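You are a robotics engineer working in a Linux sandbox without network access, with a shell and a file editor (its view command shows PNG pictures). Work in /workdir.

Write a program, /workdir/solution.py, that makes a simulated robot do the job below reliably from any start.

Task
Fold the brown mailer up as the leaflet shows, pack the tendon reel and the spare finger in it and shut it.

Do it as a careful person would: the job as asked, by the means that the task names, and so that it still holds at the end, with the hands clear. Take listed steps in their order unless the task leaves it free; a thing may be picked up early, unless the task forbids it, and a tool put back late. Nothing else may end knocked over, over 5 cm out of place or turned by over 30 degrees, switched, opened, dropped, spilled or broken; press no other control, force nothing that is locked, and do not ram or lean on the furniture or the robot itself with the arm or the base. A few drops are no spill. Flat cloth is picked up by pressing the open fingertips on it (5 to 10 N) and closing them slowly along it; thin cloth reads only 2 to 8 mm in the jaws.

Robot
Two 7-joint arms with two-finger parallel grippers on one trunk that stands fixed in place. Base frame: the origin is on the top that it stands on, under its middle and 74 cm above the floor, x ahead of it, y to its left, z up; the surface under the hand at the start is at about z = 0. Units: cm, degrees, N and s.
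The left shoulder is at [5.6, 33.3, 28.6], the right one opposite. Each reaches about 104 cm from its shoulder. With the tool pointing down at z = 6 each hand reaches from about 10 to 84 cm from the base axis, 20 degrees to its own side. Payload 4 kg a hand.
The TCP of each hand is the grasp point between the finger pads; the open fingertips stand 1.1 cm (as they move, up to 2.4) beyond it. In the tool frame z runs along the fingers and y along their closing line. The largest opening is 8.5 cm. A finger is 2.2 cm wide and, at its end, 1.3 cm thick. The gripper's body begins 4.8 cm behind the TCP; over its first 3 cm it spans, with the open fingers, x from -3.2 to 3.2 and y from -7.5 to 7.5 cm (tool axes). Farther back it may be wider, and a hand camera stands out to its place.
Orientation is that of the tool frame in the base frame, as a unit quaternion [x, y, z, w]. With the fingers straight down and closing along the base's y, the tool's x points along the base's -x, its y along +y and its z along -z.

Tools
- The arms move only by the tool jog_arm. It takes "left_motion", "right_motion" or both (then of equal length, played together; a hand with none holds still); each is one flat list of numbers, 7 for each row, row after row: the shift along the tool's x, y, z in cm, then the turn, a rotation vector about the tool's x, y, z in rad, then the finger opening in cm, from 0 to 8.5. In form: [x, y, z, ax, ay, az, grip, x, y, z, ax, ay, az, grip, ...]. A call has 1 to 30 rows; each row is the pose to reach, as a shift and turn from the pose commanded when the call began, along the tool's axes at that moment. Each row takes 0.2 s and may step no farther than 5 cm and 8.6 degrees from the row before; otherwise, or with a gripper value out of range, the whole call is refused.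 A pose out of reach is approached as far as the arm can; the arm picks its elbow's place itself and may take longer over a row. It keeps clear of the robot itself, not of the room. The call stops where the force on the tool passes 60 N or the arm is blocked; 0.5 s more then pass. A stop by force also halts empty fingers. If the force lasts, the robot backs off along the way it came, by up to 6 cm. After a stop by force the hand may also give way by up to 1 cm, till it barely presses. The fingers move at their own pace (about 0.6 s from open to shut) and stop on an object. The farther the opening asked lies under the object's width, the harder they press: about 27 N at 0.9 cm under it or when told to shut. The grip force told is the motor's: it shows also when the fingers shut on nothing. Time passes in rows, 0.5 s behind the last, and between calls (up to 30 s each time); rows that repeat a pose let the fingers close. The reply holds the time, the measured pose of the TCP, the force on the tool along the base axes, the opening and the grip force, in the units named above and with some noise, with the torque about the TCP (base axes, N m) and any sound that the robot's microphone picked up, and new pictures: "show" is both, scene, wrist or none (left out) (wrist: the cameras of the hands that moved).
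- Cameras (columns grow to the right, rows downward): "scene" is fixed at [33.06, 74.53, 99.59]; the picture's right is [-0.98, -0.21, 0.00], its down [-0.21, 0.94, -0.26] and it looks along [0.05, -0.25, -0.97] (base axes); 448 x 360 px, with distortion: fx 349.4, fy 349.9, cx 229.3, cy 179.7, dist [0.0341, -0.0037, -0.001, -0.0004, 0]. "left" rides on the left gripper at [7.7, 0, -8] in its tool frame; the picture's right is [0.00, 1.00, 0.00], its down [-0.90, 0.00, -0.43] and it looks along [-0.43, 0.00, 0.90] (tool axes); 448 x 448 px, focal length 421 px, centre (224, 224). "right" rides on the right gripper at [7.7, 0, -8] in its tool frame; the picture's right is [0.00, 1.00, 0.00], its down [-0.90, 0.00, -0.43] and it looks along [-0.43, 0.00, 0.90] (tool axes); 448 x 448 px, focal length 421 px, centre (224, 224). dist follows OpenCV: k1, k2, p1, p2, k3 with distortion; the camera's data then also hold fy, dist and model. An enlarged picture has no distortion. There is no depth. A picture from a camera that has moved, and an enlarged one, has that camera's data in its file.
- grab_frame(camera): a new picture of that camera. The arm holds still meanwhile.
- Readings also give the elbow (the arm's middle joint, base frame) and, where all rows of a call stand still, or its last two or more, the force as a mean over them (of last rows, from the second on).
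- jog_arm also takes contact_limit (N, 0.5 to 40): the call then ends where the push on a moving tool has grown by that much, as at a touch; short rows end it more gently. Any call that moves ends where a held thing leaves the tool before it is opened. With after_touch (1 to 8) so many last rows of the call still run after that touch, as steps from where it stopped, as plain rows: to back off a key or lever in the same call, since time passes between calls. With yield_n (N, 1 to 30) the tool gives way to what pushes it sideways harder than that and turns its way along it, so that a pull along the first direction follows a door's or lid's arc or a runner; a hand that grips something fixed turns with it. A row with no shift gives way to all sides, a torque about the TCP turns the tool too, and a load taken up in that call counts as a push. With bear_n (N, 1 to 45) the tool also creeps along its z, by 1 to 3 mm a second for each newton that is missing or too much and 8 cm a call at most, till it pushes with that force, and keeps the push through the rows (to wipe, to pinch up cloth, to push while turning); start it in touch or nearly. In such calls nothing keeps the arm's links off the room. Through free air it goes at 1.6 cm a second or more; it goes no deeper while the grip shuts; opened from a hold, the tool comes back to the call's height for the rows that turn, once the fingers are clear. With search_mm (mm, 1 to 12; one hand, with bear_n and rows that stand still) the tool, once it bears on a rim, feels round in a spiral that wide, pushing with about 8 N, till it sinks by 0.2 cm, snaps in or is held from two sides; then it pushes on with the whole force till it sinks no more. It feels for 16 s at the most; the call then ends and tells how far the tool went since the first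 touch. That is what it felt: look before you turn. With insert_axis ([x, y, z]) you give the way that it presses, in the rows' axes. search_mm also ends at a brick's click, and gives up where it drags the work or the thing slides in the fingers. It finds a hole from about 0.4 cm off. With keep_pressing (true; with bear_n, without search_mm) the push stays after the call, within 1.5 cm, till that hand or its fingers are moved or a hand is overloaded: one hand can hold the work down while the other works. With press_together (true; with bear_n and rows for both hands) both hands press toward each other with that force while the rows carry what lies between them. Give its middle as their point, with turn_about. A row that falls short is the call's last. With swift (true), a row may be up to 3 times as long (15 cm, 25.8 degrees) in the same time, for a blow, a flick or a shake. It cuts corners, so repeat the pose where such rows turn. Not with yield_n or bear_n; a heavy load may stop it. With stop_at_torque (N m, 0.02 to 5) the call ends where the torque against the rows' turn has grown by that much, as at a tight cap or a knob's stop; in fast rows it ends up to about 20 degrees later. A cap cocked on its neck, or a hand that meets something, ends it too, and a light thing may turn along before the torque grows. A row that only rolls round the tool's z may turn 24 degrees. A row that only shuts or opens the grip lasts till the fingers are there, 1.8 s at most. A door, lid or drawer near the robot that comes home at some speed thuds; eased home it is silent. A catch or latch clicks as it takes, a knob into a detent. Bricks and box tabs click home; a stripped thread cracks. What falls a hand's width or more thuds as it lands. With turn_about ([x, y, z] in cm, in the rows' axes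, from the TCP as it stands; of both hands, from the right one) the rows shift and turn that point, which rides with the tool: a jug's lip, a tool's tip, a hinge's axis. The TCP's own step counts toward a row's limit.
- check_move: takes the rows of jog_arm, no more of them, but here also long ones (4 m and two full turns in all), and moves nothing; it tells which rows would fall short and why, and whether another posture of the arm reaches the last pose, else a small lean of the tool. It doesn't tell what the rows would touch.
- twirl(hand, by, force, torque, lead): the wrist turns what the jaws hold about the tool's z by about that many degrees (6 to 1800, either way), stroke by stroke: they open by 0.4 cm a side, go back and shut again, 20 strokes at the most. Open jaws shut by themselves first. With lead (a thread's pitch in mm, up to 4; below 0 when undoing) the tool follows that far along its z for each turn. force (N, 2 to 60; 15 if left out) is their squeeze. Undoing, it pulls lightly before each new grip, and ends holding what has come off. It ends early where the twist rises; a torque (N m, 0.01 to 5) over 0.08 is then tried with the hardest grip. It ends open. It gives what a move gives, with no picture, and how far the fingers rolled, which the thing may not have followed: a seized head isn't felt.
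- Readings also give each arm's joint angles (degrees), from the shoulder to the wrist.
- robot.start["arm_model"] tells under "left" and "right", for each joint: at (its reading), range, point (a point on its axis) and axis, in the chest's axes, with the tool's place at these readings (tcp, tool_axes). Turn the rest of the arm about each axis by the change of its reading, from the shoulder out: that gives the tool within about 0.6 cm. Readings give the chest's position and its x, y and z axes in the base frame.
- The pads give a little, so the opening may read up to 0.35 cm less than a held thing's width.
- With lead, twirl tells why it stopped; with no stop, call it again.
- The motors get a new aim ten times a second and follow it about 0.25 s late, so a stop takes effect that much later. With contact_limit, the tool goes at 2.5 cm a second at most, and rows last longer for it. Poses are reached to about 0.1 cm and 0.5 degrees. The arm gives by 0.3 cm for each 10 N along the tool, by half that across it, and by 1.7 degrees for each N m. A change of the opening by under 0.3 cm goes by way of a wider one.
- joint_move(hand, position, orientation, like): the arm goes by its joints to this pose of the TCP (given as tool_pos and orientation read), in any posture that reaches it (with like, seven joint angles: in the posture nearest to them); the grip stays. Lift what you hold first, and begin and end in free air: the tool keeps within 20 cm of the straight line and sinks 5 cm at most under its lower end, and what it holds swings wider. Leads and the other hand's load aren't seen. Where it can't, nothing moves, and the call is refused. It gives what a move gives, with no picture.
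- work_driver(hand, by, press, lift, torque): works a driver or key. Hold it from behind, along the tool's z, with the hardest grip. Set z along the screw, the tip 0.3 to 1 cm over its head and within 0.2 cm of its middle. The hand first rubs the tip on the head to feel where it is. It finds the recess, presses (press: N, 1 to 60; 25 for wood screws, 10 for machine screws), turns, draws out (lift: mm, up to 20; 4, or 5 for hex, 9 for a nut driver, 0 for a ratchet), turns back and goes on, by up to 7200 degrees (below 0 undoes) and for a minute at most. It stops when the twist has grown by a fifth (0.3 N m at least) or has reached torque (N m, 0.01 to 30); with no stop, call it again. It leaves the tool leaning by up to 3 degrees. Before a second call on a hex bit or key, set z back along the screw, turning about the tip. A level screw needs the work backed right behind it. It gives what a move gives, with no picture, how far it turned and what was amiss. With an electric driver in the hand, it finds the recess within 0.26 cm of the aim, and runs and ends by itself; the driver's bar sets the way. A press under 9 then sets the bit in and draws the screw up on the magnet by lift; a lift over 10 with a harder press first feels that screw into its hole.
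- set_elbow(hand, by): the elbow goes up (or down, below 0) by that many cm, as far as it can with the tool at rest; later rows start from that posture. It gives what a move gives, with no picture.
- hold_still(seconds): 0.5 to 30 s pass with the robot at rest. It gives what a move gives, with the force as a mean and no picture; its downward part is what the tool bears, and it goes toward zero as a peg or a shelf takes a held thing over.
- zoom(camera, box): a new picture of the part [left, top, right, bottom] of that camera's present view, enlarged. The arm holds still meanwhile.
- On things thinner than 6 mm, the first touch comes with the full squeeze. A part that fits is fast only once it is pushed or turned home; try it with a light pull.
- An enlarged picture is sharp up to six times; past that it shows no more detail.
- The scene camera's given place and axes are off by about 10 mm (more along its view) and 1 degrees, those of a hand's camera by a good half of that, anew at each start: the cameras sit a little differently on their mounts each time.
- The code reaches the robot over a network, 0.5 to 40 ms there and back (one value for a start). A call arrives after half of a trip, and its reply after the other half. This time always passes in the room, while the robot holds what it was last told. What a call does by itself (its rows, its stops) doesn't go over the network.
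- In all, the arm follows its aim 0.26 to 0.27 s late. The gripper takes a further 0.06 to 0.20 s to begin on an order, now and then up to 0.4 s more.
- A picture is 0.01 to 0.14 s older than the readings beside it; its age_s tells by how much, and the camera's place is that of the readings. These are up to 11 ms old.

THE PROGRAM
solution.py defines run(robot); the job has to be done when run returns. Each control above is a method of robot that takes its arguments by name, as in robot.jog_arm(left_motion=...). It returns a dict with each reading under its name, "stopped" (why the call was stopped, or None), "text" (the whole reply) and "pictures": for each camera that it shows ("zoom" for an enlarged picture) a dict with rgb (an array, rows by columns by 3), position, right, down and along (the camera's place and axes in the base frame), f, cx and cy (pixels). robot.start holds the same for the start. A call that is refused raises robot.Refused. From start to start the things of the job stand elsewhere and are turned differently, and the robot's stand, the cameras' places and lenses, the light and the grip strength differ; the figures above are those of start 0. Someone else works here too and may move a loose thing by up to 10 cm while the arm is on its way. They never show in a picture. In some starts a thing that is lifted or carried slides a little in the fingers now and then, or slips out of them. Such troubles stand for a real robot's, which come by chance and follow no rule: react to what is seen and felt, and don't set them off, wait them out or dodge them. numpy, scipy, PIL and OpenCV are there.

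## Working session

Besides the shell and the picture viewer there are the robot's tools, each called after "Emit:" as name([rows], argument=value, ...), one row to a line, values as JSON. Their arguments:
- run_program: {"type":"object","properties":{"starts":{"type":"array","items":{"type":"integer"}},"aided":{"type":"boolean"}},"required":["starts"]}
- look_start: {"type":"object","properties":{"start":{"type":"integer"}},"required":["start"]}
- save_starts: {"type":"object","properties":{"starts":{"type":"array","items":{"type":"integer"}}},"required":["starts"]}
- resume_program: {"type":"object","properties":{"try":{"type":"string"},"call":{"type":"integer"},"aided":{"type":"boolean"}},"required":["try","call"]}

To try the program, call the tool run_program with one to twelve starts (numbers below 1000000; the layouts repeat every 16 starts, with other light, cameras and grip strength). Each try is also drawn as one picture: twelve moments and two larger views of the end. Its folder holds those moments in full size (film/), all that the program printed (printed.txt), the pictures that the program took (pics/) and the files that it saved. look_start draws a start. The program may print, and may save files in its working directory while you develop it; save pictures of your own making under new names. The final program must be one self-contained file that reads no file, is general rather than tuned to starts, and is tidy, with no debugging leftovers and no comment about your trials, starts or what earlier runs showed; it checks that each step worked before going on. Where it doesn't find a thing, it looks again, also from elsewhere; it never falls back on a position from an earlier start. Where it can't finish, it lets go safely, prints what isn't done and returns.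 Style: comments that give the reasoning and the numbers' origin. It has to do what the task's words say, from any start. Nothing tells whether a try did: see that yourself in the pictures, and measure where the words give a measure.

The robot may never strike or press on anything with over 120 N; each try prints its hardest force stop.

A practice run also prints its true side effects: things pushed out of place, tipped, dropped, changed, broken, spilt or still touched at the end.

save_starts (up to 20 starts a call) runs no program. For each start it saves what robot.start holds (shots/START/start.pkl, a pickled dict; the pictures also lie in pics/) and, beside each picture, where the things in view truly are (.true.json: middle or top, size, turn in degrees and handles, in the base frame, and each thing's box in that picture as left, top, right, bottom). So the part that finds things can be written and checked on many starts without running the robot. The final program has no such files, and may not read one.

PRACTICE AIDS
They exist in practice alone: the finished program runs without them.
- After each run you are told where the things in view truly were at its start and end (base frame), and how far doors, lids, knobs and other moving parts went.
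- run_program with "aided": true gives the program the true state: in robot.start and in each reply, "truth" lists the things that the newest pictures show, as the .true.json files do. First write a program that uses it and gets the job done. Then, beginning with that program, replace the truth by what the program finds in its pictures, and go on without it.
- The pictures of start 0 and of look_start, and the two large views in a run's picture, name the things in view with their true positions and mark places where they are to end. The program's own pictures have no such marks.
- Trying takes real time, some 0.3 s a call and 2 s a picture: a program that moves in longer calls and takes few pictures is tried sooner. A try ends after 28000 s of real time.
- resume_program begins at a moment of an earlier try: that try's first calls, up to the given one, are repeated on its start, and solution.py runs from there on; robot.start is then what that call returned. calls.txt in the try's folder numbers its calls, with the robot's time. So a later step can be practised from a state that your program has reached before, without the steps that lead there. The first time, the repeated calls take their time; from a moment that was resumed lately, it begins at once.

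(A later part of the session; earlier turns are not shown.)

```bash
cd /workdir; sed -n 1,270p src/g_job.py
```

```text
# ---------------------------------------------------------------------------- holding and sliding the card

class Holding(Looking):
    def __init__(self, robot):
        super().__init__(robot)
        self.folds = {}                   # the angles that the steps so far were meant to leave
        self.anchor = None                # the holder's pose and the site when it first touched
        self.false_alarms = 0

    def moved_meanwhile(self, hands=HANDS):
        """Whether a glance before touching the card called for a proper look, which is then done."""
        if self.false_alarms or not self.card_has_moved(hands):
            self.false_alarms = 0
            return False
        before = self.site
        self.find_card()
        self.false_alarms = site_distance(self.site, before) < 1.5
        return True

    def take_hold(self, hand, hold, force):
        arms = self.arms
        pose = placed(self.site, hold.pose)
        if hold.kind in ('pinch', 'lid'):
            astride = backed_off(placed(self.site, hold.hover), -7)
            if arms.move(hand, [astride], contact_limit=5):
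                raise Trouble('a finger met the edge that it was to pass')
            arms.move(hand, [pose._replace(grip=3.5)] + [pose] * 5)
            self.anchor, self.held = (pose, self.site), (hand, hold)
            if not 0.08 < arms.pose(hand).grip < 0.7:
                raise Trouble('the jaws did not shut on the card')
            if hold.kind == 'pinch':
                self.seen = {**self.seen, 'front wall': 90}
        else:
            arms.move(hand, [pose._replace(p=pose.p + Z * 0.7)], stride=1.5)
            if not arms.touch(hand, -1.3 * Z, 2.5):
                raise Trouble('nothing to hold down where the card should be')
            self.anchor, self.held, self.seen = (arms.pose(hand), self.site), (hand, hold), {**self.seen, 'base': 0}
            arms.keep_pressing(hand, force)
            self.even_out(hand, force)
        self.follow_holder()

    def even_out(self, hand, force):
        """The arm twists under load: share the push between both tips and take out any drag."""
        arms = self.arms
        for _ in range(3):
            pose, push, aim = arms.pose(hand), arms.force(hand), arms.aim[hand]
            tip = pose.p + pose.R[:, 2] * tip_z(pose.grip)
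            axis = unit(np.cross(pose.R[:, 1], Z))
            torque = (arms.torque(hand) - np.cross(tip - pose.p, push)) @ axis
            if abs(torque) < 0.8 * force and norm(push[:2]) < 0.15 * force:
                break
            turn = rot(axis, torque * 0.02)                       # the wrist gives 0.017 degrees per N cm
            evened = Pose(tip + turn @ (aim.p - tip) + push * [1, 1, 0] / 35, turn @ aim.R, aim.grip)
            arms.keep_pressing(hand, force, evened)

    def follow_holder(self):
        """The card goes with the fingers that hold it, which give a little under load."""
        (then, site), now = self.anchor, self.arms.pose(self.held[0])
        turn = wrap(heading(now.R @ then.R.T @ X))
        tips = [pose.p + pose.R[:, 2] * tip_z(now.grip) for pose in (then, now)]
        centre = tips[1] + rot(Z, turn) @ (site * [1, 1, 0] - tips[0])
        self.site = np.array([*centre[:2], site[2] + turn])

    def let_go(self):
        if not self.held:
            return
        arms, (hand, hold) = self.arms, self.held
        arms.settle(hand)
        if hold.kind in ('pinch', 'lid'):
            arms.move(hand, [arms.aim[hand]._replace(grip=3.5)] * 3 + [backed_off(placed(self.site, hold.hover), -7)] * 2)
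            if hold.kind == 'pinch' and not locked(self.seen):
                self.seen = {**self.seen, 'front wall': 73}       # it springs back until a side holds it
        else:
            arms.bear(hand, [arms.aim[hand]] * 6, 2.5)            # ease off first, or the card is flicked along
            self.follow_holder()
            arms.shift(hand, Z * 1.5, stride=0.5)
        self.held = None
        arms.move(hand, [placed(self.site, hold.hover)], stride=2)

    def slide(self, slides, goal):
        """Draw the card to another site, taking a new hold wherever the last one runs out."""
        arms, route, holds, k = self.arms, slides.route(goal), slides.holds, 0
        poses = placed(route[:, None], stacked([hold.pose for hold in holds]))
        margin = {hand: np.transpose([slides.hold_margin(hand, hold, route) for hold in holds]) for hand in HANDS}
        while k < len(route) - 1:
            options = []
            for hand in HANDS:
                least = np.minimum.accumulate(margin[hand][k:])
                options += [(run - 1, min(least[run - 1, j], 3) - holds[j].pose.R[2, 2] * 4, hand, j)
                            for j, run in enumerate((least > 0.1).sum(0)) if run > 1]
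            if not options:
                raise Trouble('no hand can slide the card any further')
            run, _, hand, j = max(options)
            self.let_go()
            way = Pose(poses.p[k:k + run + 1, j], poses.R[k:k + run + 1, j], OPEN)
            if not self.travel(hand, placed(self.site, holds[j].hover), then=way):
                raise Trouble('no free way to the card')
            if k == 0 and self.moved_meanwhile([hand]):
                raise Trouble('the card has been moved')
            self.take_hold(hand, holds[j], 8)
            # Aim at the planned sites, whatever the hold has done to the card.
            aim = arms.aim[hand]
            grasp = Pose(to_local(self.site, aim.p), rot(Z, -self.site[2]) @ aim.R, aim.grip)
            rows = [placed(site, grasp) for site in route[k + run:k:-3][::-1]]
            if slides.pinched:
                arms.move(hand, [row._replace(p=row.p + Z * 0.1) for row in rows] + rows[-1:])
            else:
                arms.bear(hand, [aim._replace(p=row.p) for row in rows], 8, stride=0.5)
            self.follow_holder()
            self.let_go()
            k += run


# ---------------------------------------------------------------------------- bending

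class Bending(Holding):
    def press_edge(self, hand, beside, out, push):
        """Slide a fingertip along the table until it presses on the card's edge.

        The card is 2.4 mm thick and the arm finds its aim to 1 mm, so the tip's height is set by
        force: it bears lightly on the table, where the arm gives 1 cm for 33 N.
        """
        arms = self.arms
        arms.move(hand, [beside._replace(p=beside.p + Z * 0.6)], stride=1.5)
        if not arms.touch(hand, -1.0 * Z, 2.5):                   # beyond the table's edge: go by the known height
            overhangs = self.room.table.depth(beside.p + beside.R[:, 2] * 2.4) < -3
            arms.move(hand, shifted([beside], Z * (-0.3 if overhangs else 0.03)))
            arms.bear(hand, [arms.aim[hand]] * 14, push, -out)
            return True
        table = arms.pose(hand).p[2]
        lightly = min(0.5 * push, 4)
        arms.shift(hand, Z * (arms.force(hand)[2] - lightly) / 33)
        arms.shift(hand, -out * 0.8, stride=0.4)
        for attempt in range(6):
            force, above = arms.force(hand), arms.pose(hand).p[2] - table
            if above > CARD / 2:
                return False
            # More than this, and the push might all be the table's friction.
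            if attempt and 0.8 < force[2] < push and force @ out > max(0.6 * force[2] + 0.3 * push, 0.7 * push):
                return True
            rise = (force[2] - lightly) / 33 - max(above, 0) * (force[2] < 0.8)
            arms.bear(hand, [arms.aim[hand]._replace(p=arms.aim[hand].p + Z * rise)] * 10, push, -out)
        return True

    def start_flap(self, hand, lift, beside):
        """Lift a flat flap by its edge until it stays a little above the table.

        Returns where the tool met the edge, or None if the edge slipped off.
        """
        arms, turn = self.arms, rot(Z, self.site[2])
        out = turn @ lift.out
        pressing = self.press_edge(hand, beside, out, lift.push)
        felt, edge, carried = arms.pose(hand), arms.aim[hand], False
        if pressing:
            give = lift.push / 22                                 # arm and card give 1 cm for 22 N
            arc = [edge._replace(p=edge.p + out * give + turn @ swung(
                       lift, {name: share * angle for name, angle in lift.top.items()}, give))
                   for share in np.r_[np.arange(0.04, 0.6, 0.05), 0.7, 0.85, 1, 1, 1]]
            if lift.panel != 'tuck flap':
                arms.bear(hand, arc, lift.push, -out)
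            else:                                                 # a constant push would buckle the lid
                arms.move(hand, arc)
            carried = norm(arms.force(hand)) > 2
            arms.move(hand, [*arc[-4:-8:-1], arc[-7]._replace(p=arc[-7].p + out * (give + 2.2))])
        arms.move(hand, [beside._replace(p=felt.p + out * 1.8 + Z * 0.7)])
        arms.settle(hand)
        return felt.p if carried else None

    def wall_path(self, step, hand, path):
        """Start a wall that lies flat, and return the rest of its stroke from where the edge is felt."""
        arms, lift = self.arms, LIFTS[step.subject]
        if is_begun(lift, step.before):
            return path[4:]
        for _ in range(4):
            felt = self.start_flap(hand, lift, path[1])
            if felt is not None:
                break
        else:
            raise Trouble('the edge kept slipping off the finger')
        # Take the edge anew, now well up on the finger.
        out, offset = rot(Z, self.site[2]) @ lift.out, felt - path[2].p
        path[7] = path[7]._replace(p=path[7].p + out * 0.3)
        arms.move(hand, shifted(path[4:8], offset), stride=2.5)
        arms.bear(hand, [arms.aim[hand]] * 9, 0.7 * lift.push, -out)
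        return shifted(path[8:], offset + out * ((arms.aim[hand].p - path[7].p - offset) @ out + 0.3))

    def raise_side(self, step, hand, path):
        """The holder tilts the card about the far side's crease meanwhile."""
        arms, holder = self.arms, OTHER[hand]
        out, level = rot(Z, self.site[2]) @ X * SIGN[step.subject], arms.aim[holder]
        tilt = self.site * [1, 1, 0] - out * HALF_X, rot(np.cross(out, Z), SIDE_TILT)
        path, offset = [swivelled(pose, *tilt) for pose in path], 0
        arms.move(holder, [swivelled(level, *tilt)] * 2, swing=1)
        arms.move(hand, [path[1]], stride=1.5)
        if side_point(step.subject, self.seen)[1] < 1.2:          # still flat: feel for its edge
            arms.bear(hand, [arms.aim[hand]] * 12, 3.5, -out)
            offset = out * np.clip((arms.aim[hand].p - path[2].p) @ out + 0.2, -1, 1)
        stopped = arms.move(hand, shifted(path[3:], offset))
        arms.move(holder, [level] * 2, swing=1)
        return stopped

    def bend(self, step, plan):
        arms, hand = self.arms, plan.worker
        path = [placed(self.site, pose) for pose in plan.stroke]
        if step.kind == 'side':
            stopped = self.raise_side(step, hand, path)
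        elif step.kind == 'wall':
            stopped = arms.move(hand, self.wall_path(step, hand, path))
        elif arms.move(hand, [path[1]], contact_limit=5):
            raise Trouble('a finger met the card too early')
        elif step.kind == 'seat':
            arms.touch(hand, -1.2 * Z, 3)
            arms.bear(hand, [arms.aim[hand]] * 14, min(15 + 8 * len(step.tried), 45))
            stopped = arms.move(hand, path[3:], stride=0.5)
        elif step.kind == 'upright':
            # Near 150 degrees the ears come up against the sides; from there on it takes force and time.
            lowest = np.argmin([pose.p[2] for pose in path])
            arms.move(hand, path[2:lowest])
            arms.bear(hand, [arms.aim[hand]] * 60, 35)
            stopped = arms.move(hand, path[lowest:])
        else:
            stopped = arms.move(hand, path[2:])
        self.seen = {**self.seen, **{name: angle for name, angle in step.bent.items() if angle != step.before.get(name)}}
        if self.held:
            self.follow_holder()
        if stopped:
            raise Trouble(stopped)


# ---------------------------------------------------------------------------- packing

class Packing(Bending):
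    def __init__(self, robot):
        super().__init__(robot)
        self.carried = None               # (item, hand, the pose that it was picked up in)
        self.left_at = None               # where an item last left the jaws
        self.packed = []

    def picks(self, item, hand, strokes, card_dots):
        """For each stroke, the best pose to pick an item up in and its margin."""
        sites, found = self.lying[item] + np.outer(item.yaws, Z), []
        self.mind(set(self.lying) - {item})
        for *_, pose in strokes:
            poses = placed(sites, Pose(pose.p - (*item.place, OVER_FLOOR), pose.R, np.full(len(sites), min(pose.grip + 3.2, OPEN))))
            margin = np.minimum(*(comfort(self.room, hand, poses._replace(p=poses.p + Z * up)) for up in (0, 9))) + 0.7
            goal, merit = polar(hand, placed(self.site, pose))[5], np.full(len(sites), -99.)
            for k in np.nonzero(margin > 0)[0]:
                above = [picked(poses, k)._replace(p=poses.p[k] + Z * up) for up in (0, 3, 6, 9)]
                margin[k] = min(margin[k], *(2 * hand_gap(pose, card_dots) - 0.8 for pose in above))
                merit[k] = min(margin[k], 2.5) - abs(polar(hand, above[0])[5] - goal) / 200
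            found.append((picked(poses, merit.argmax()), margin[merit.argmax()]))
        self.mind(self.lying)
        return found

    def is_holding(self, item, hand):
        return abs(self.arms.pose(hand).grip - item.size[1]) < 0.65

    def pick(self, item, hand, stroke):
        """Look once more from just above, since the item may have been moved; then take it and lift it."""
        arms = self.arms
        for _ in range(5):
            before, [(pose, margin)] = self.lying[item], self.picks(item, hand, [stroke], self.card_dots())
            if margin < 0 or not self.travel(hand, pose._replace(p=pose.p + Z * 9), then=stacked([pose])):
                raise Trouble(f'the {hand} hand cannot get at the {item.name}')
            site, match = find_item([self.view(hand)], item, self.room.table, before)
            self.note(item, site) if match > 0.7 else self.locate(item)
            [(pose, margin)] = self.picks(item, hand, [stroke], self.card_dots())
            if margin > 0 and norm(pose.p + Z * 9 - arms.pose(hand).p) < 2 and norm(rotvec(pose.R.T @ arms.pose(hand).R)) < 0.2:
```

```bash
cd /workdir; sed -n 271,530p src/g_job.py
```

```text
                break
        else:
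            raise Trouble(f'the {item.name} keeps being moved')
        arms.move(hand, shifted([pose], Z * 9) + shifted([pose], Z * 3))
        if arms.move(hand, [pose], contact_limit=4):
            raise Trouble(f'a finger came down on the {item.name}')
        arms.grip(hand, item.size[1] - SQUEEZE)
        if not self.is_holding(item, hand):
            raise Trouble(f'the jaws missed the {item.name}')
        half = np.array(item.size) / 2
        balls = to_world(self.lying[item], np.linspace(half[1] - half[0], half[0] - half[1], 5)[:, None] * X + half[2] * Z)
        arms.loads[hand] = np.column_stack([(balls - pose.p) @ pose.R, np.full(5, half[1] + 0.4)])
        self.carried = item, hand, arms.aim[hand]
        self.note(item, None)
        if arms.shift(hand, Z * 4, stride=1) or not self.is_holding(item, hand):
            raise Trouble(f'the {item.name} slipped out')

    def set_down(self, pose):
        """Lower what is carried to a pose, then on until it or the hand touches, and let go."""
        arms, (item, hand, _) = self.arms, self.carried
        if arms.move(hand, [pose._replace(grip=item.size[1] - SQUEEZE)], contact_limit=4) and arms.pose(hand).p[2] > pose.p[2] + 1.2:
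            arms.shift(hand, Z * 3)
            raise Trouble(f'the {item.name} met something on its way down')
        if not self.is_holding(item, hand):
            raise Trouble(f'the {item.name} slipped out')
        arms.touch(hand, Z * (pose.p[2] - OVER_FLOOR - 0.2 - arms.pose(hand).p[2]), 1.5)
        arms.loads, self.carried, self.left_at = {}, None, arms.pose(hand).p
        arms.shift(hand, Z * 0.1)
        arms.grip(hand, item.size[1] + 0.8)
        arms.shift(hand, Z * 10, stride=2)

    def set_aside(self, item, swept):
        """Take an item to a free spot of the table, well away from these points."""
        strokes = pack_step(item, {}).prepare().strokes
        _, hand, k = max((min(margin, 2.5) - lean_of(pose.R) / 50, hand, k) for hand in HANDS
                         for k, (pose, margin) in enumerate(self.picks(item, hand, strokes, self.card_dots())))
        stroke = strokes[k]
        self.pick(item, hand, stroke)
        spots = level_grid((15, 0), 75, 4).reshape(-1, 3)
        spots = spots[(self.room.table.depth(spots) > 10) & (self.room.gap(spots + Z) > 10)]
        sites = np.concatenate([spots + Z * yaw for yaw in range(0, 360, 45)])
        poses = placed(sites, Pose(stroke[-1].p - (*item.place, 0), stroke[-1].R, np.full(len(sites), item.size[1] - SQUEEZE)))
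        merit = np.minimum(spatial.KDTree(swept[:, :2]).query(sites[:, :2])[0], 22) - 0.15 * norm(poses.p - self.arms.pose(hand).p)
        merit += 15 * np.minimum(comfort(self.room, hand, poses), 2) - np.maximum(-poses.p[:, 0], -15)   # not behind the trunk
        for k in np.argsort(-merit)[:40:8]:
            pose = picked(poses, k)
            if self.travel(hand, pose._replace(p=pose.p + Z * 7), then=stacked([pose])):
                self.set_down(pose)
                return self.locate(item, self.left_at)
        raise Trouble(f'no free way to set the {item.name} aside')

    def pack(self, step, plan):
        item, hand = step.subject, plan.worker
        self.pick(item, hand, plan.stroke)
        for _ in range(3):
            path = [placed(self.site, pose._replace(grip=item.size[1] - SQUEEZE)) for pose in plan.stroke]
            if not self.travel(hand, path[0], then=stacked(path)):
                raise Trouble('no free way to the box')
            if not self.moved_meanwhile([hand]):
                break
        self.set_down(path[-1])

    def is_packed(self, item):
        """Look into the box.  If the item is not there, it is looked for on the table."""
        views = []
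        for _ in range(2):
            spot = to_world(self.site, (*item.place, 1.7))
            views += self.look_at(spot, 30, unlike=views, worth=lambda camera: 300 * in_sight(
                camera, self.site, self.seen, ring(2.5, 1.7) + (*item.place, 0)).mean())
            site, match = find_item(views[-1:], item, None, spot) if views else (spot, 0)
            if match > 0.55 and (abs(to_local(self.site, site * [1, 1, 0]))[:2] < (HALF_X - 2, HALF_Y - 0.5)).all():
                return True
        return False


# ---------------------------------------------------------------------------- the job

class Job(Packing):
    def in_the_way(self, slides, cell):
        """The points that the card sweeps on its way to a site, and the items near them."""
        swept = to_world(slides.route(cell)[:, None], slides.rim).reshape(-1, 3)
        return swept, [item for item, site in self.lying.items() if norm((swept - site)[:, :2]).min() < 13]

    def clear_the_way(self, steps):
        """Set aside the items that keep the card from a site for the first of these steps."""
        self.mind([])
        slides = Slides(self.room, self.site, self.folds, tight=True)
        cell = better_site(self.room, slides, steps, 0.9)
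        swept, items = (None, []) if cell is None else self.in_the_way(slides, cell)
        self.mind(self.lying)
        for item in items:
            self.set_aside(item, swept)

    def reposition(self, steps, wanted=0.9, tight=False):
        """Slide the card to a site that suits these steps, if there is one."""
        slides = Slides(self.room, self.site, self.folds, tight)
        self.rate_picks(steps, raised_dots({}))
        cell = better_site(self.room, slides, steps, wanted, self.lying.values() if steps[0].kind == 'pack' else ())
        if cell is not None and slides.cost[cell] > 0:
            for item in self.in_the_way(slides, cell)[1]:
                before = self.lying[item]
                self.locate(item)
                if norm((self.lying[item] - before)[:2]) > 1:
                    raise Trouble(f'the {item.name} has been moved')
            self.slide(slides, cell)
            self.find_card()
        return cell is not None

    def rate_picks(self, steps, card_dots):
        """A way to set an item in the box is only as good as the pick that it needs."""
        for step in steps:
            if step.kind == 'pack':
                step.limit = {hand: np.minimum([3 * margin for _, margin in self.picks(step.subject, hand, step.prepare().strokes, card_dots)], 3)
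                              for hand in HANDS}

    def choose(self, steps):
        """The ways to do the first of these steps, after sliding the card if it has none where it lies."""
        step = steps[0]
        if step.kind != 'pack':                                   # until then the items are in the way of some sites
            steps = list(itertools.takewhile(lambda later: later.kind != 'pack', steps))

        def options():
            self.rate_picks([step], self.card_dots())
            return list(itertools.islice(plans(self.room, step, self.site, self.held), 0, 24, 6))

        found = [] if any(site_distance(self.site, site) < 3 for site in step.barred) else options()
        if found and found[0].margin >= (0.8 if self.folds else 0.2):
            return found
        self.let_go()
        if not (self.reposition(steps) or found or self.reposition(steps, tight=True)):
            self.clear_the_way(steps)
            if not self.reposition(steps, tight=True):
                self.reposition(steps[:1], 0.25, True)
        return options()

    def get_ready(self, plan):
        """Bring both hands to the start of a plan, if there is a way, without a new hold being taken yet."""
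        holder, start = OTHER[plan.worker], placed(self.site, plan.stroke[0])
        if self.held and self.held[0] == holder and self.held[1] is plan.hold and self.try_flights([(plan.worker, start)]):
            return True
        self.let_go()
        if plan.hold is None:
            return self.travel(plan.worker, start, then=placed(self.site, stacked(some(plan.stroke, 9))))
        return self.meet({plan.worker: start, holder: placed(self.site, plan.hold.hover)})

    def attempt(self, steps):
        """One try at the first of these steps.  Returns whether the hands got as far as doing it."""
        self.pondering_since = None
        for item in LOOKS:
            if item not in self.lying and item not in self.packed:
                self.locate(item, self.left_at)
        step, options = steps[0], self.choose(steps)
        if step.kind == 'pack' and options:
            self.let_go()
            step.tried.append((options[0].worker, options[0].number))
            if len(step.tried) % 3 == 0:
                step.barred.append(self.site)
            self.pack(step, options[0])
            return True
        plan = next(filter(self.get_ready, options), None)
        if plan is None:
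            step.barred.append(self.site)
            raise Trouble('no free way to the card' if options else 'no place where the hands can do it')
        if not self.held and self.moved_meanwhile(HANDS if plan.hold else [plan.worker]):
            return False
        step.tried.append((plan.worker, plan.number))
        if plan.hold and not self.held:
            self.take_hold(OTHER[plan.worker], plan.hold, 25 if plan.hold.kind == 'rim' else 36)
        self.bend(step, plan)
        return True

    def worked(self, step, clicked):
        """Look at what a try has done."""
        if step.kind == 'pack':
            if step.subject not in self.lying and self.is_packed(step.subject):
                self.packed.append(step.subject)
                return True
            self.find_card()
            self.locate(step.subject, self.lying.get(step.subject, self.left_at))
            return False
        if self.held and self.held[1].kind != 'pinch':            # that one serves for many steps, and hides little
            self.let_go()
        self.find_card(step)
        unheard = step.kind in ('roll', 'seat') and not clicked and len(step.tried) < 4
        return all(self.seen.get(name, 0) >= least for name, least in step.goal.items()) and not unheard

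    def back_off(self):
        """After a mishap: put down what is carried and take both hands off the card."""
        arms = self.arms
        for hand in HANDS:
            arms.settle(hand, True)
        if self.carried:
            item, hand, taken = self.carried
            self.left_at = arms.pose(hand).p
            if self.is_holding(item, hand) and self.travel(hand, taken._replace(p=taken.p + Z * 6)):
                self.set_down(taken._replace(p=taken.p + Z * OVER_FLOOR))
                self.note(item, self.left_at * [1, 1, 0])
            arms.loads, self.carried = {}, None
        for hand in HANDS:
            if arms.pose(hand).p[2] < 24 and not (self.held and self.held[0] == hand):
                arms.grip(hand, min(arms.pose(hand).grip + 2, OPEN))
                arms.move(hand, [backed_off(arms.aim[hand], 7)], stride=1.5)
        self.let_go()

    def recover(self):
        self.pondering_since = None
        for _ in range(2):
            with contextlib.suppress(Trouble):
                return self.back_off()

    def judge(self, step, clicked):
        """A mishap on the way to a look is no reason to give up yet."""
        for _ in range(2):
            try:
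                return self.worked(step, clicked)
            except Trouble:
                self.recover()
        return self.worked(step, clicked)

    def do(self, steps):
        """Try the first of these steps until it is seen to have worked."""
        step, clicks = steps[0], self.arms.clicks
        if step.kind == 'upright':                                # the lid's crease may have taken more of the bend, or less
            step = step.again(self.seen)
        for _ in range(10):
            try:
                if not self.attempt([step, *steps[1:]]):
                    continue
                why = 'it did not stay'
            except Trouble as trouble:
                why = str(trouble)
                self.recover()
            if self.judge(step, self.arms.clicks > clicks):
                self.folds = step.after
                return
            print(f'Trying again to {step.title}: {why}.')
            if step.kind in ('wall', 'upright', 'ear', 'roll', 'seat', 'shut'):
                step = step.again(self.seen)
        raise Trouble('it failed time and again')


def run(robot):
    job, steps = Job(robot), leaflet_steps()
    try:
        job.survey()
        while steps:
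            job.do(steps)
            steps.pop(0)
        job.rise()
        print('The mailer is folded, packed and shut.')
    except Trouble as trouble:
        print(f'Giving up: {trouble}. Not done:', '; '.join(step.title for step in steps) or 'taking the hands away')
        job.recover()
        with contextlib.suppress(Trouble):
            job.rise()
```

```bash
cd /workdir; cat src/d_arms.py src/f_looking.py
```

```text
# ---------------------------------------------------------------------------- driving the arms

class Arms:
    """The robot's controls in terms of poses in the base frame."""

    def __init__(self, robot, room):
        self.robot, self.room, self.reading, self.clicks = robot, room, robot.start, 0
        self.aim = {hand: self.pose(hand) for hand in HANDS}     # what each hand was last told
        self.pressing = None                                      # (hand, force) while one holds the card down
        self.loads = {}                                           # of a hand that carries: balls (x, y, z, radius) in its frame

    def pose(self, hand):
        return Pose(np.array(self.reading[f'{hand}_tool_pos'], float),
                    Rotation.from_quat(self.reading[f'{hand}_orientation']).as_matrix(),
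                    float(np.clip(self.reading[f'{hand}_grip_width'], 0, OPEN)))

    def force(self, hand):
        return np.array(self.reading.get(f'{hand}_mean force', self.reading[f'{hand}_wrist_force']), float)

    def torque(self, hand):
        """About the TCP, in N cm."""
        return np.array(self.reading[f'{hand}_wrist_torque'], float) * 100

    def balls(self, hand):
        return arm_balls(hand, *self.pose(hand), np.array(self.reading[f'{hand}_elbow'], float))[0]

    def call(self, control, **arguments):
        try:
            reading = getattr(self.robot, control)(**arguments)
        except self.robot.Refused as refusal:
            raise Trouble(f'{control} was refused: {refusal}') from refusal
        self.clicks += 'click' in reading['text']
        if 'left_tool_pos' in reading:
            self.reading = reading
        return reading

    def settle(self, hand, turn=False):
        """Count from where the hand is.  After a stop the robot does so too, also for its turn."""
        pose, aim = self.pose(hand), self.aim[hand]
        self.aim[hand] = Pose(pose.p, pose.R if turn else aim.R, aim.grip)

    def move(self, hand, poses, stride=4.6, swing=8.2, **options):
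        """Run through these poses, a row each or more if far apart.  Returns why it stopped."""
        if self.pressing and self.pressing[0] == hand:
            self.pressing = None
        while poses:
            origin, rows = self.aim[hand], []
            for pose in poses:
                last = rows[-1] if rows else origin
                turn = rotvec(last.R.T @ pose.R)
                count = int(max(norm(pose.p - last.p) / stride, np.degrees(norm(turn)) / swing)) + 1
                rows += [Pose(last.p + (pose.p - last.p) * share, last.R @ Rotation.from_rotvec(turn * share).as_matrix(), pose.grip)
                         for share in np.arange(1, count + 1) / count]
            batch = list(itertools.takewhile(lambda row: norm(rotvec(origin.R.T @ row.R)) < 2.6, rows[:30]))
            if self.safe_rows(hand, batch) < len(batch):
                self.raise_elbow(hand, 3)
                batch = batch[:self.safe_rows(hand, batch)]
                if not batch:
                    raise Stuck(f'the {hand} elbow has no room')
            motion = [float(value) for row in batch
                      for value in (*(row.p - origin.p) @ origin.R, *rotvec(origin.R.T @ row.R), row.grip)]
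            reading = self.call('jog_arm', **{f'{hand}_motion': motion}, **options)
            self.aim[hand], poses, stopped = batch[-1], rows[len(batch):], reading['stopped']
            if 'out of reach' in reading['text'] and norm(self.pose(hand).p - batch[-1].p) > 0.5:
                stopped = stopped or 'out of reach'
            if stopped:
                self.settle(hand, True)
                if 'held thing left' not in stopped or hand in self.loads:
                    return stopped
                # Also told when fingertips merely come off the card: go on from the nearest row.
                poses = rows[np.argmin([norm(row.p - self.aim[hand].p) for row in batch]):]
                if self.pressing:
                    self.settle(self.pressing[0], True)
                    self.keep_pressing(*self.pressing)
            elif 'bear_n' in options:
                # The robot has crept on by itself, and its aim lies ahead by what the arm gives.
                way = origin.R @ options['insert_axis']
                give = options['bear_n'] * (0.015 + 0.015 * (way @ origin.R[:, 2]) ** 2)
                crept = way * ((self.pose(hand).p - batch[-1].p) @ way + give)
                self.aim[hand], *poses = [row._replace(p=row.p + crept) for row in [batch[-1]] + poses]
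        return None

    def elbows(self, hand, rows):
        """Where the elbow will be at these rows: the robot turns its joints by the least that makes each step."""
        model, angles, elbows = self.robot.start['arm_model'][hand], np.array(self.reading[f'{hand}_joint angles'], float), []
        for row, share in itertools.product(rows, (0.5, 1)):
            R, shift, axes, points = np.eye(3), SHOULDER[hand] * Z, [], []
            for axis, point, change in zip(model['axis'], model['point'], angles - model['at']):
                axes.append(R @ axis)
                points.append(R @ point + shift)
                turn = rot(axes[-1], change)
                R, shift = turn @ R, turn @ (shift - points[-1]) + points[-1]
            p, tool = R @ model['tcp'] + shift, R @ np.transpose(model['tool_axes'])
            jacobian = np.hstack([np.cross(axes, p - points), axes]).T
            step = np.linalg.pinv(jacobian) @ np.r_[row.p - p, rotvec(row.R @ tool.T)] * share
            elbows.append(points[3] + step[:3] @ np.cross(axes[:3], points[3] - points[:3]))
            angles += np.degrees(step)
        return np.array(elbows[1::2])

    def safe_rows(self, hand, rows):
        """That way the elbow drifts to the side, while the plans count on its being up.  How many rows keep it clear?"""
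        planned, real = (self.room.arm_gap(arm_balls(hand, *stacked(rows), elbows)[0], len(BALLS))
                         for elbows in (None, self.elbows(hand, rows)))
        now = self.room.arm_gap(self.balls(hand), len(BALLS))
        return np.logical_and.accumulate(real > np.clip(np.minimum(planned - 2, now - 0.3), min(now - 0.3, 0.1), 2.5)).sum()

    def raise_elbow(self, hand, tolerance):
        """One call takes back about half of the drift."""
        for _ in range(3):
            if norm(posture(hand, *self.pose(hand)[:2])[0] - self.reading[f'{hand}_elbow']) > tolerance:
                self.call('set_elbow', hand=hand, by=10)

    def shift(self, hand, by, **options):
        return self.move(hand, [self.aim[hand]._replace(p=self.aim[hand].p + by)], **options)

    def grip(self, hand, opening):
        self.move(hand, [self.aim[hand]._replace(grip=opening)] * 5)

    def touch(self, hand, by, force, stride=0.2):
        """Go slowly until something is felt."""
        return self.shift(hand, by, stride=stride, contact_limit=force) is not None

    def bear(self, hand, poses, force, way=-Z, **options):
        """Run through poses while the robot keeps up a push."""
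        return self.move(hand, poses, bear_n=force, insert_axis=(way @ self.aim[hand].R).tolist(), **options)

    def keep_pressing(self, hand, force, pose=None):
        self.bear(hand, [pose or self.aim[hand]] * (4 if pose else 8), force, keep_pressing=True)
        self.pressing = hand, force

# ---------------------------------------------------------------------------- getting about

class Flying:
    """Takes the hands through the air, past all that is known to be there."""

    def __init__(self, robot):
        self.room = Room()
        self.arms = Arms(robot, self.room)
        self.site = None                  # of the mailer
        self.seen = {}                    # its fold angles, as last seen
        self.held = None                  # (hand, hold) while it is being held
        self.pondering_since = None       # processor time at which the search for the next flight began

    def card_dots(self):
        return raised_dots({}) if self.site is None else to_world(self.site, raised_dots(self.seen))

    def fly(self, hand, route):
        arms = self.arms
        # The route's poses are 1.5 cm apart: take longer strides except next to its ends.
        rows = [pose for k, pose in enumerate(route, 1 - len(route))
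                if k % (2 if min(-k, k + len(route)) < 7 else 3) == 0]
        arms.settle(hand)
        stopped = arms.move(hand, rows)
        there = arms.pose(hand)
        if stopped and stopped != 'out of reach':
            raise Trouble(f'the {hand} hand was stopped on its way: {stopped}')
        if norm(there.p - route[-1].p) > 1 or norm(rotvec(there.R.T @ route[-1].R)) > 0.06:
            raise Stuck(f'the {hand} hand did not get where it was sent')
        arms.raise_elbow(hand, 6.5)
        arms.settle(hand)

    def try_flights(self, flights):
        """Do these (hand, goal) flights one after the other, provided that there is a way for all."""
        arms, routes = self.arms, []
        self.pondering_since = self.pondering_since or time.process_time()
        poses, balls = ({hand: get(hand) for hand in HANDS} for get in (arms.pose, arms.balls))
        for hand, goal in flights:
            routes.append(air_route(self.room, hand, poses[hand], goal, balls[OTHER[hand]], self.card_dots(),
                                    arms.loads.get(hand, ()), self.pondering_since + 25))
            if routes[-1] is None:
                return False
            poses[hand], balls[hand] = goal, arm_balls(hand, *goal)[0]
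        self.pondering_since = None
        try:
            for (hand, _), route in zip(flights, routes):
                self.fly(hand, route)
        except Stuck:
            return False
        return True

    def asides(self, hand, poses):
        """A few flights that put an idle hand where the other one can take these poses."""
        avoid = np.concatenate([arm_balls(OTHER[hand], *poses)[0], self.arms.balls(OTHER[hand])[None]])
        return [(hand, pose) for pose in resting_poses(self.room, hand, self.arms.aim[hand], avoid)[:45:15]]

    def rise(self):
        """Take the free hands well above the card, unless the other one is busy."""
        for hand in HANDS:
            if not (self.held or self.arms.loads) and self.arms.pose(hand).p[2] < 24:
                any(self.try_flights([aside]) for aside in self.asides(hand, stacked([self.arms.pose(OTHER[hand])])))

    def travel(self, hand, goal, then=None):
        """Fly one hand; the other one steps aside if it is in the way.

        `then` are the poses that this hand is to work through, with the other one above the card's reach.
        """
        idle, poses = OTHER[hand], stacked([goal]) if then is None else then
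        clear = (balls_gap(self.arms.balls(idle), ARM_RADII, arm_balls(hand, *poses)[0], ARM_RADII).min() > 3
                 and (then is None or self.arms.pose(idle).p[2] > 25))
        return ((clear and self.try_flights([(hand, goal)]))
                or any(self.try_flights([aside, (hand, goal)]) for aside in self.asides(idle, poses)))

    def meet(self, goals):
        """Fly both hands to their goals, in whichever order leaves room."""
        orders = [[(hand, goals[hand]) for hand in order] for order in (HANDS, HANDS[::-1])]
        return (any(self.try_flights(order) for order in orders)
                or any(self.try_flights([aside, first, second]) for first, second in orders
                       for aside in self.asides(second[0], stacked([first[1]]))))


# ---------------------------------------------------------------------------- looking

class Looking(Flying):
    """Finds things with the hands' cameras; the fixed one is too coarse for the card's edges."""

    def __init__(self, robot):
        super().__init__(robot)
        self.lenses = {hand: Lens() for hand in HANDS}
        self.lying = {}                   # the sites of the items that are still on the table

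    def view(self, hand):
        picture = self.arms.call('grab_frame', camera=hand)['pictures'][hand]
        return View(picture, robot_balls(*map(self.arms.balls, HANDS)), self.lenses[hand])

    def look_round(self, inwards):
        """Six pictures from each hand, turned round high up and this far towards the robot's middle."""
        arms, rows, views = self.arms, {}, []
        middle = np.mean([[SHOULDER[hand], arms.pose(hand).p] for hand in HANDS], (0, 1))
        for hand in HANDS:
            pose = arms.pose(hand)
            rows[hand] = polar(hand, pose._replace(p=pose.p + inwards * unit((middle - pose.p) * [1, 1, 0])))
            rows[hand][1:5] = np.clip(rows[hand][1], 28, 44), 44, 0, 0
            arms.shift(hand, Z * max(38 - pose.p[2], 0))
            if not self.try_flights([(hand, picked(from_polar(hand, [rows[hand]], OPEN), 0))]):
                rows[hand] = polar(hand, arms.pose(hand))
        for hand, row in rows.items():
            for roll in np.arange(-150, 151, 60) * (-1 if row[5] > 0 else 1):
                goal = np.r_[row[:5], roll]
                arms.move(hand, [Pose(*pose) for pose in zip(*from_polar(hand, polar_line(row, goal)[::-4][::-1], OPEN))])
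                views.append(self.view(hand))
                row = goal
            self.lenses[hand].wood = self.lenses[hand].wood or table_colour(views[-6:])
        return views

    def survey(self):
        """Find the blank, the table, the leaflet and the items."""
        views = []
        for inwards in (10, 16, -12):
            views += self.look_round(inwards)
            site, match = find(views, card_pattern({}))
            if match > 0.5:
                self.site = fit_card(views, site, {}, calibrate=True).site
                table = find_table(views, self.site)
                leaflet, match = find(views, LEAFLET, table, None, (table.yaw, 25))
                if match > 0.5:
                    break
        else:
            raise Trouble('the blank and its leaflet were not found')
        self.room = self.arms.room = Room(table, leaflet)
        for item in LOOKS:
            self.note(item, find_item(views, item, table)[0])
        # The flat blank is a known pattern: seen from several sides, it shows how each camera sits on its mount.
        close = []
        for hand in HANDS * 3:
            close += self.look_at_card(close, [hand])
        fit = fit_card(views + close, self.site, {}, calibrate=True)
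        self.site = fit.site
        if fit.share < 0.75:
            self.find_card()
        for item in LOOKS:
            self.locate(item)

    def look_at(self, target, distance, hands=HANDS, unlike=(), worth=None):
        """A list with one picture of the target, from another side than the views `unlike`; or an empty one.

        `worth` tells how many cm of travel a camera's place is worth.
        """
        worth = worth or (lambda camera: 300 * camera.sees(target + ring(5, 0)).mean())
        arms, poses, options = self.arms, looking_poses(target, distance), []
        busy = set(arms.loads) | set(self.held[:1] if self.held else ())
        for hand in set(hands) - busy:
            now, other = polar(hand, arms.pose(hand)), arms.balls(OTHER[hand])
            for k in np.nonzero(comfort(self.room, hand, poses) > 1)[0]:
                pose = picked(poses, k)
                balls = arm_balls(hand, *pose)[0]
                crowded, camera = balls_gap(balls, ARM_RADII, other, ARM_RADII) < 3, hand_camera(pose, robot_balls(balls, other))
                if not (crowded and busy):
                    novel = min([0.7 * distance] + [norm(camera.p - view.p) for view in unlike]) / distance
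                    cost = norm((polar(hand, pose) - now) * POLAR_CM) + 60 * crowded
                    options.append((cost - 150 * novel - worth(camera), hand, k))
        for _, hand, k in sorted(options)[:12:2]:
            if self.try_flights([(hand, picked(poses, k))]) if busy else self.travel(hand, picked(poses, k)):
                return [self.view(hand)]
        return []

    def look_at_card(self, unlike, hands=HANDS, names=(), wide=False):
        """A picture with many of the card's edges in it, above all those of the panels named."""
        sets = [points[shows] for points, _, shows in (card_edges(self.seen, part) for part in (PANELS, family(names)) if part)]
        sets[0] = sets[0][::3]
        middle = np.mean([(points.min(0) + points.max(0)) / 2 for points in sets], 0)

        def worth(camera):
            return sum(200 * in_sight(camera, self.site, self.seen, points).mean() for points in sets)

        for distance in (55, 46) if wide else (46, 38, 55) if 'back wall' not in self.seen else (40, 48, 33):
            views = self.look_at(to_world(self.site, middle), distance, hands, unlike, worth)
            if views:
                return views
        return []

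    def find_card(self, step=None):
        """Measure the site and the folds anew, after a try at this step if one is given."""
        self.rise()
        names = step.goal if step else ()
        views = self.look_at_card([], names=names)
        for wide, sure in ((False, SURE), (True, SURE), (True, 0.9 * SURE)):
            views += self.look_at_card(views, names=names, wide=wide)
            if not views:
                continue
            fit = read_card(views, self.site, self.seen, step)
            if fit.share < SURE:                                  # somebody may have moved it
                site = find(views, card_pattern(self.seen), self.room.table, self.site, (self.site[2], 40))[0]
                fit = max(fit, read_card(views, site, self.seen, step), key=lambda fit: fit.share)
            if fit.share >= sure and fit.doubt < 0.25:
                self.site, self.seen = fit.site, fit.folds
                return
        raise Trouble('the mailer was not found again')

    def card_has_moved(self, hands=HANDS):
        """A glance from where the hands stand.  It only raises the alarm: so close up, few edges show."""
        views = [self.view(hand) for hand in hands]
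        here, elsewhere = (fit_card(views, self.site, self.seen, reach) for reach in (0, 1.5))
        return here.doubt < 9 and (here.share < max(0.6, elsewhere.share - 0.1) or site_distance(here.site, self.site) > 0.6)

    def note(self, item, site):
        """Where an item lies on the table now; None once it is taken."""
        self.lying = {other: place for other, place in {**self.lying, item: site}.items() if place is not None}
        self.mind(self.lying)

    def mind(self, items):
        """Keep clear of just these items."""
        self.room.set_things([Thing(self.lying[item], item.size) for item in items])

    def locate(self, item, near=None):
        """Find an item close up; failing that from further off, and at last all over the table."""
        table, near = self.room.table, self.lying[item] if near is None else near
        views, spots = [], level_grid((15, 0), 75, 25).reshape(-1, 3)
        spots = spots[table.depth(spots) > 3]
        spots = [near * [1, 1, 0]] * 2 + list(spots[np.argsort(norm(spots - near * [1, 1, 0]))])
        for spot in [None] + spots:
            if spot is not None:
                views += self.look_at(spot, 48, unlike=views[-1:])
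                near, match = find_item(views[-1:], item, table) if views else (near, 0)
                if match < 0.5:
                    continue
            close = self.look_at(near * [1, 1, 0], 26) or self.look_at(near * [1, 1, 0], 34)
            site, match = find_item(close, item, table, near) if close else (near, 0)
            if match > 0.7:
                return self.note(item, site)
        raise Trouble(f'the {item.name} was not found')
```

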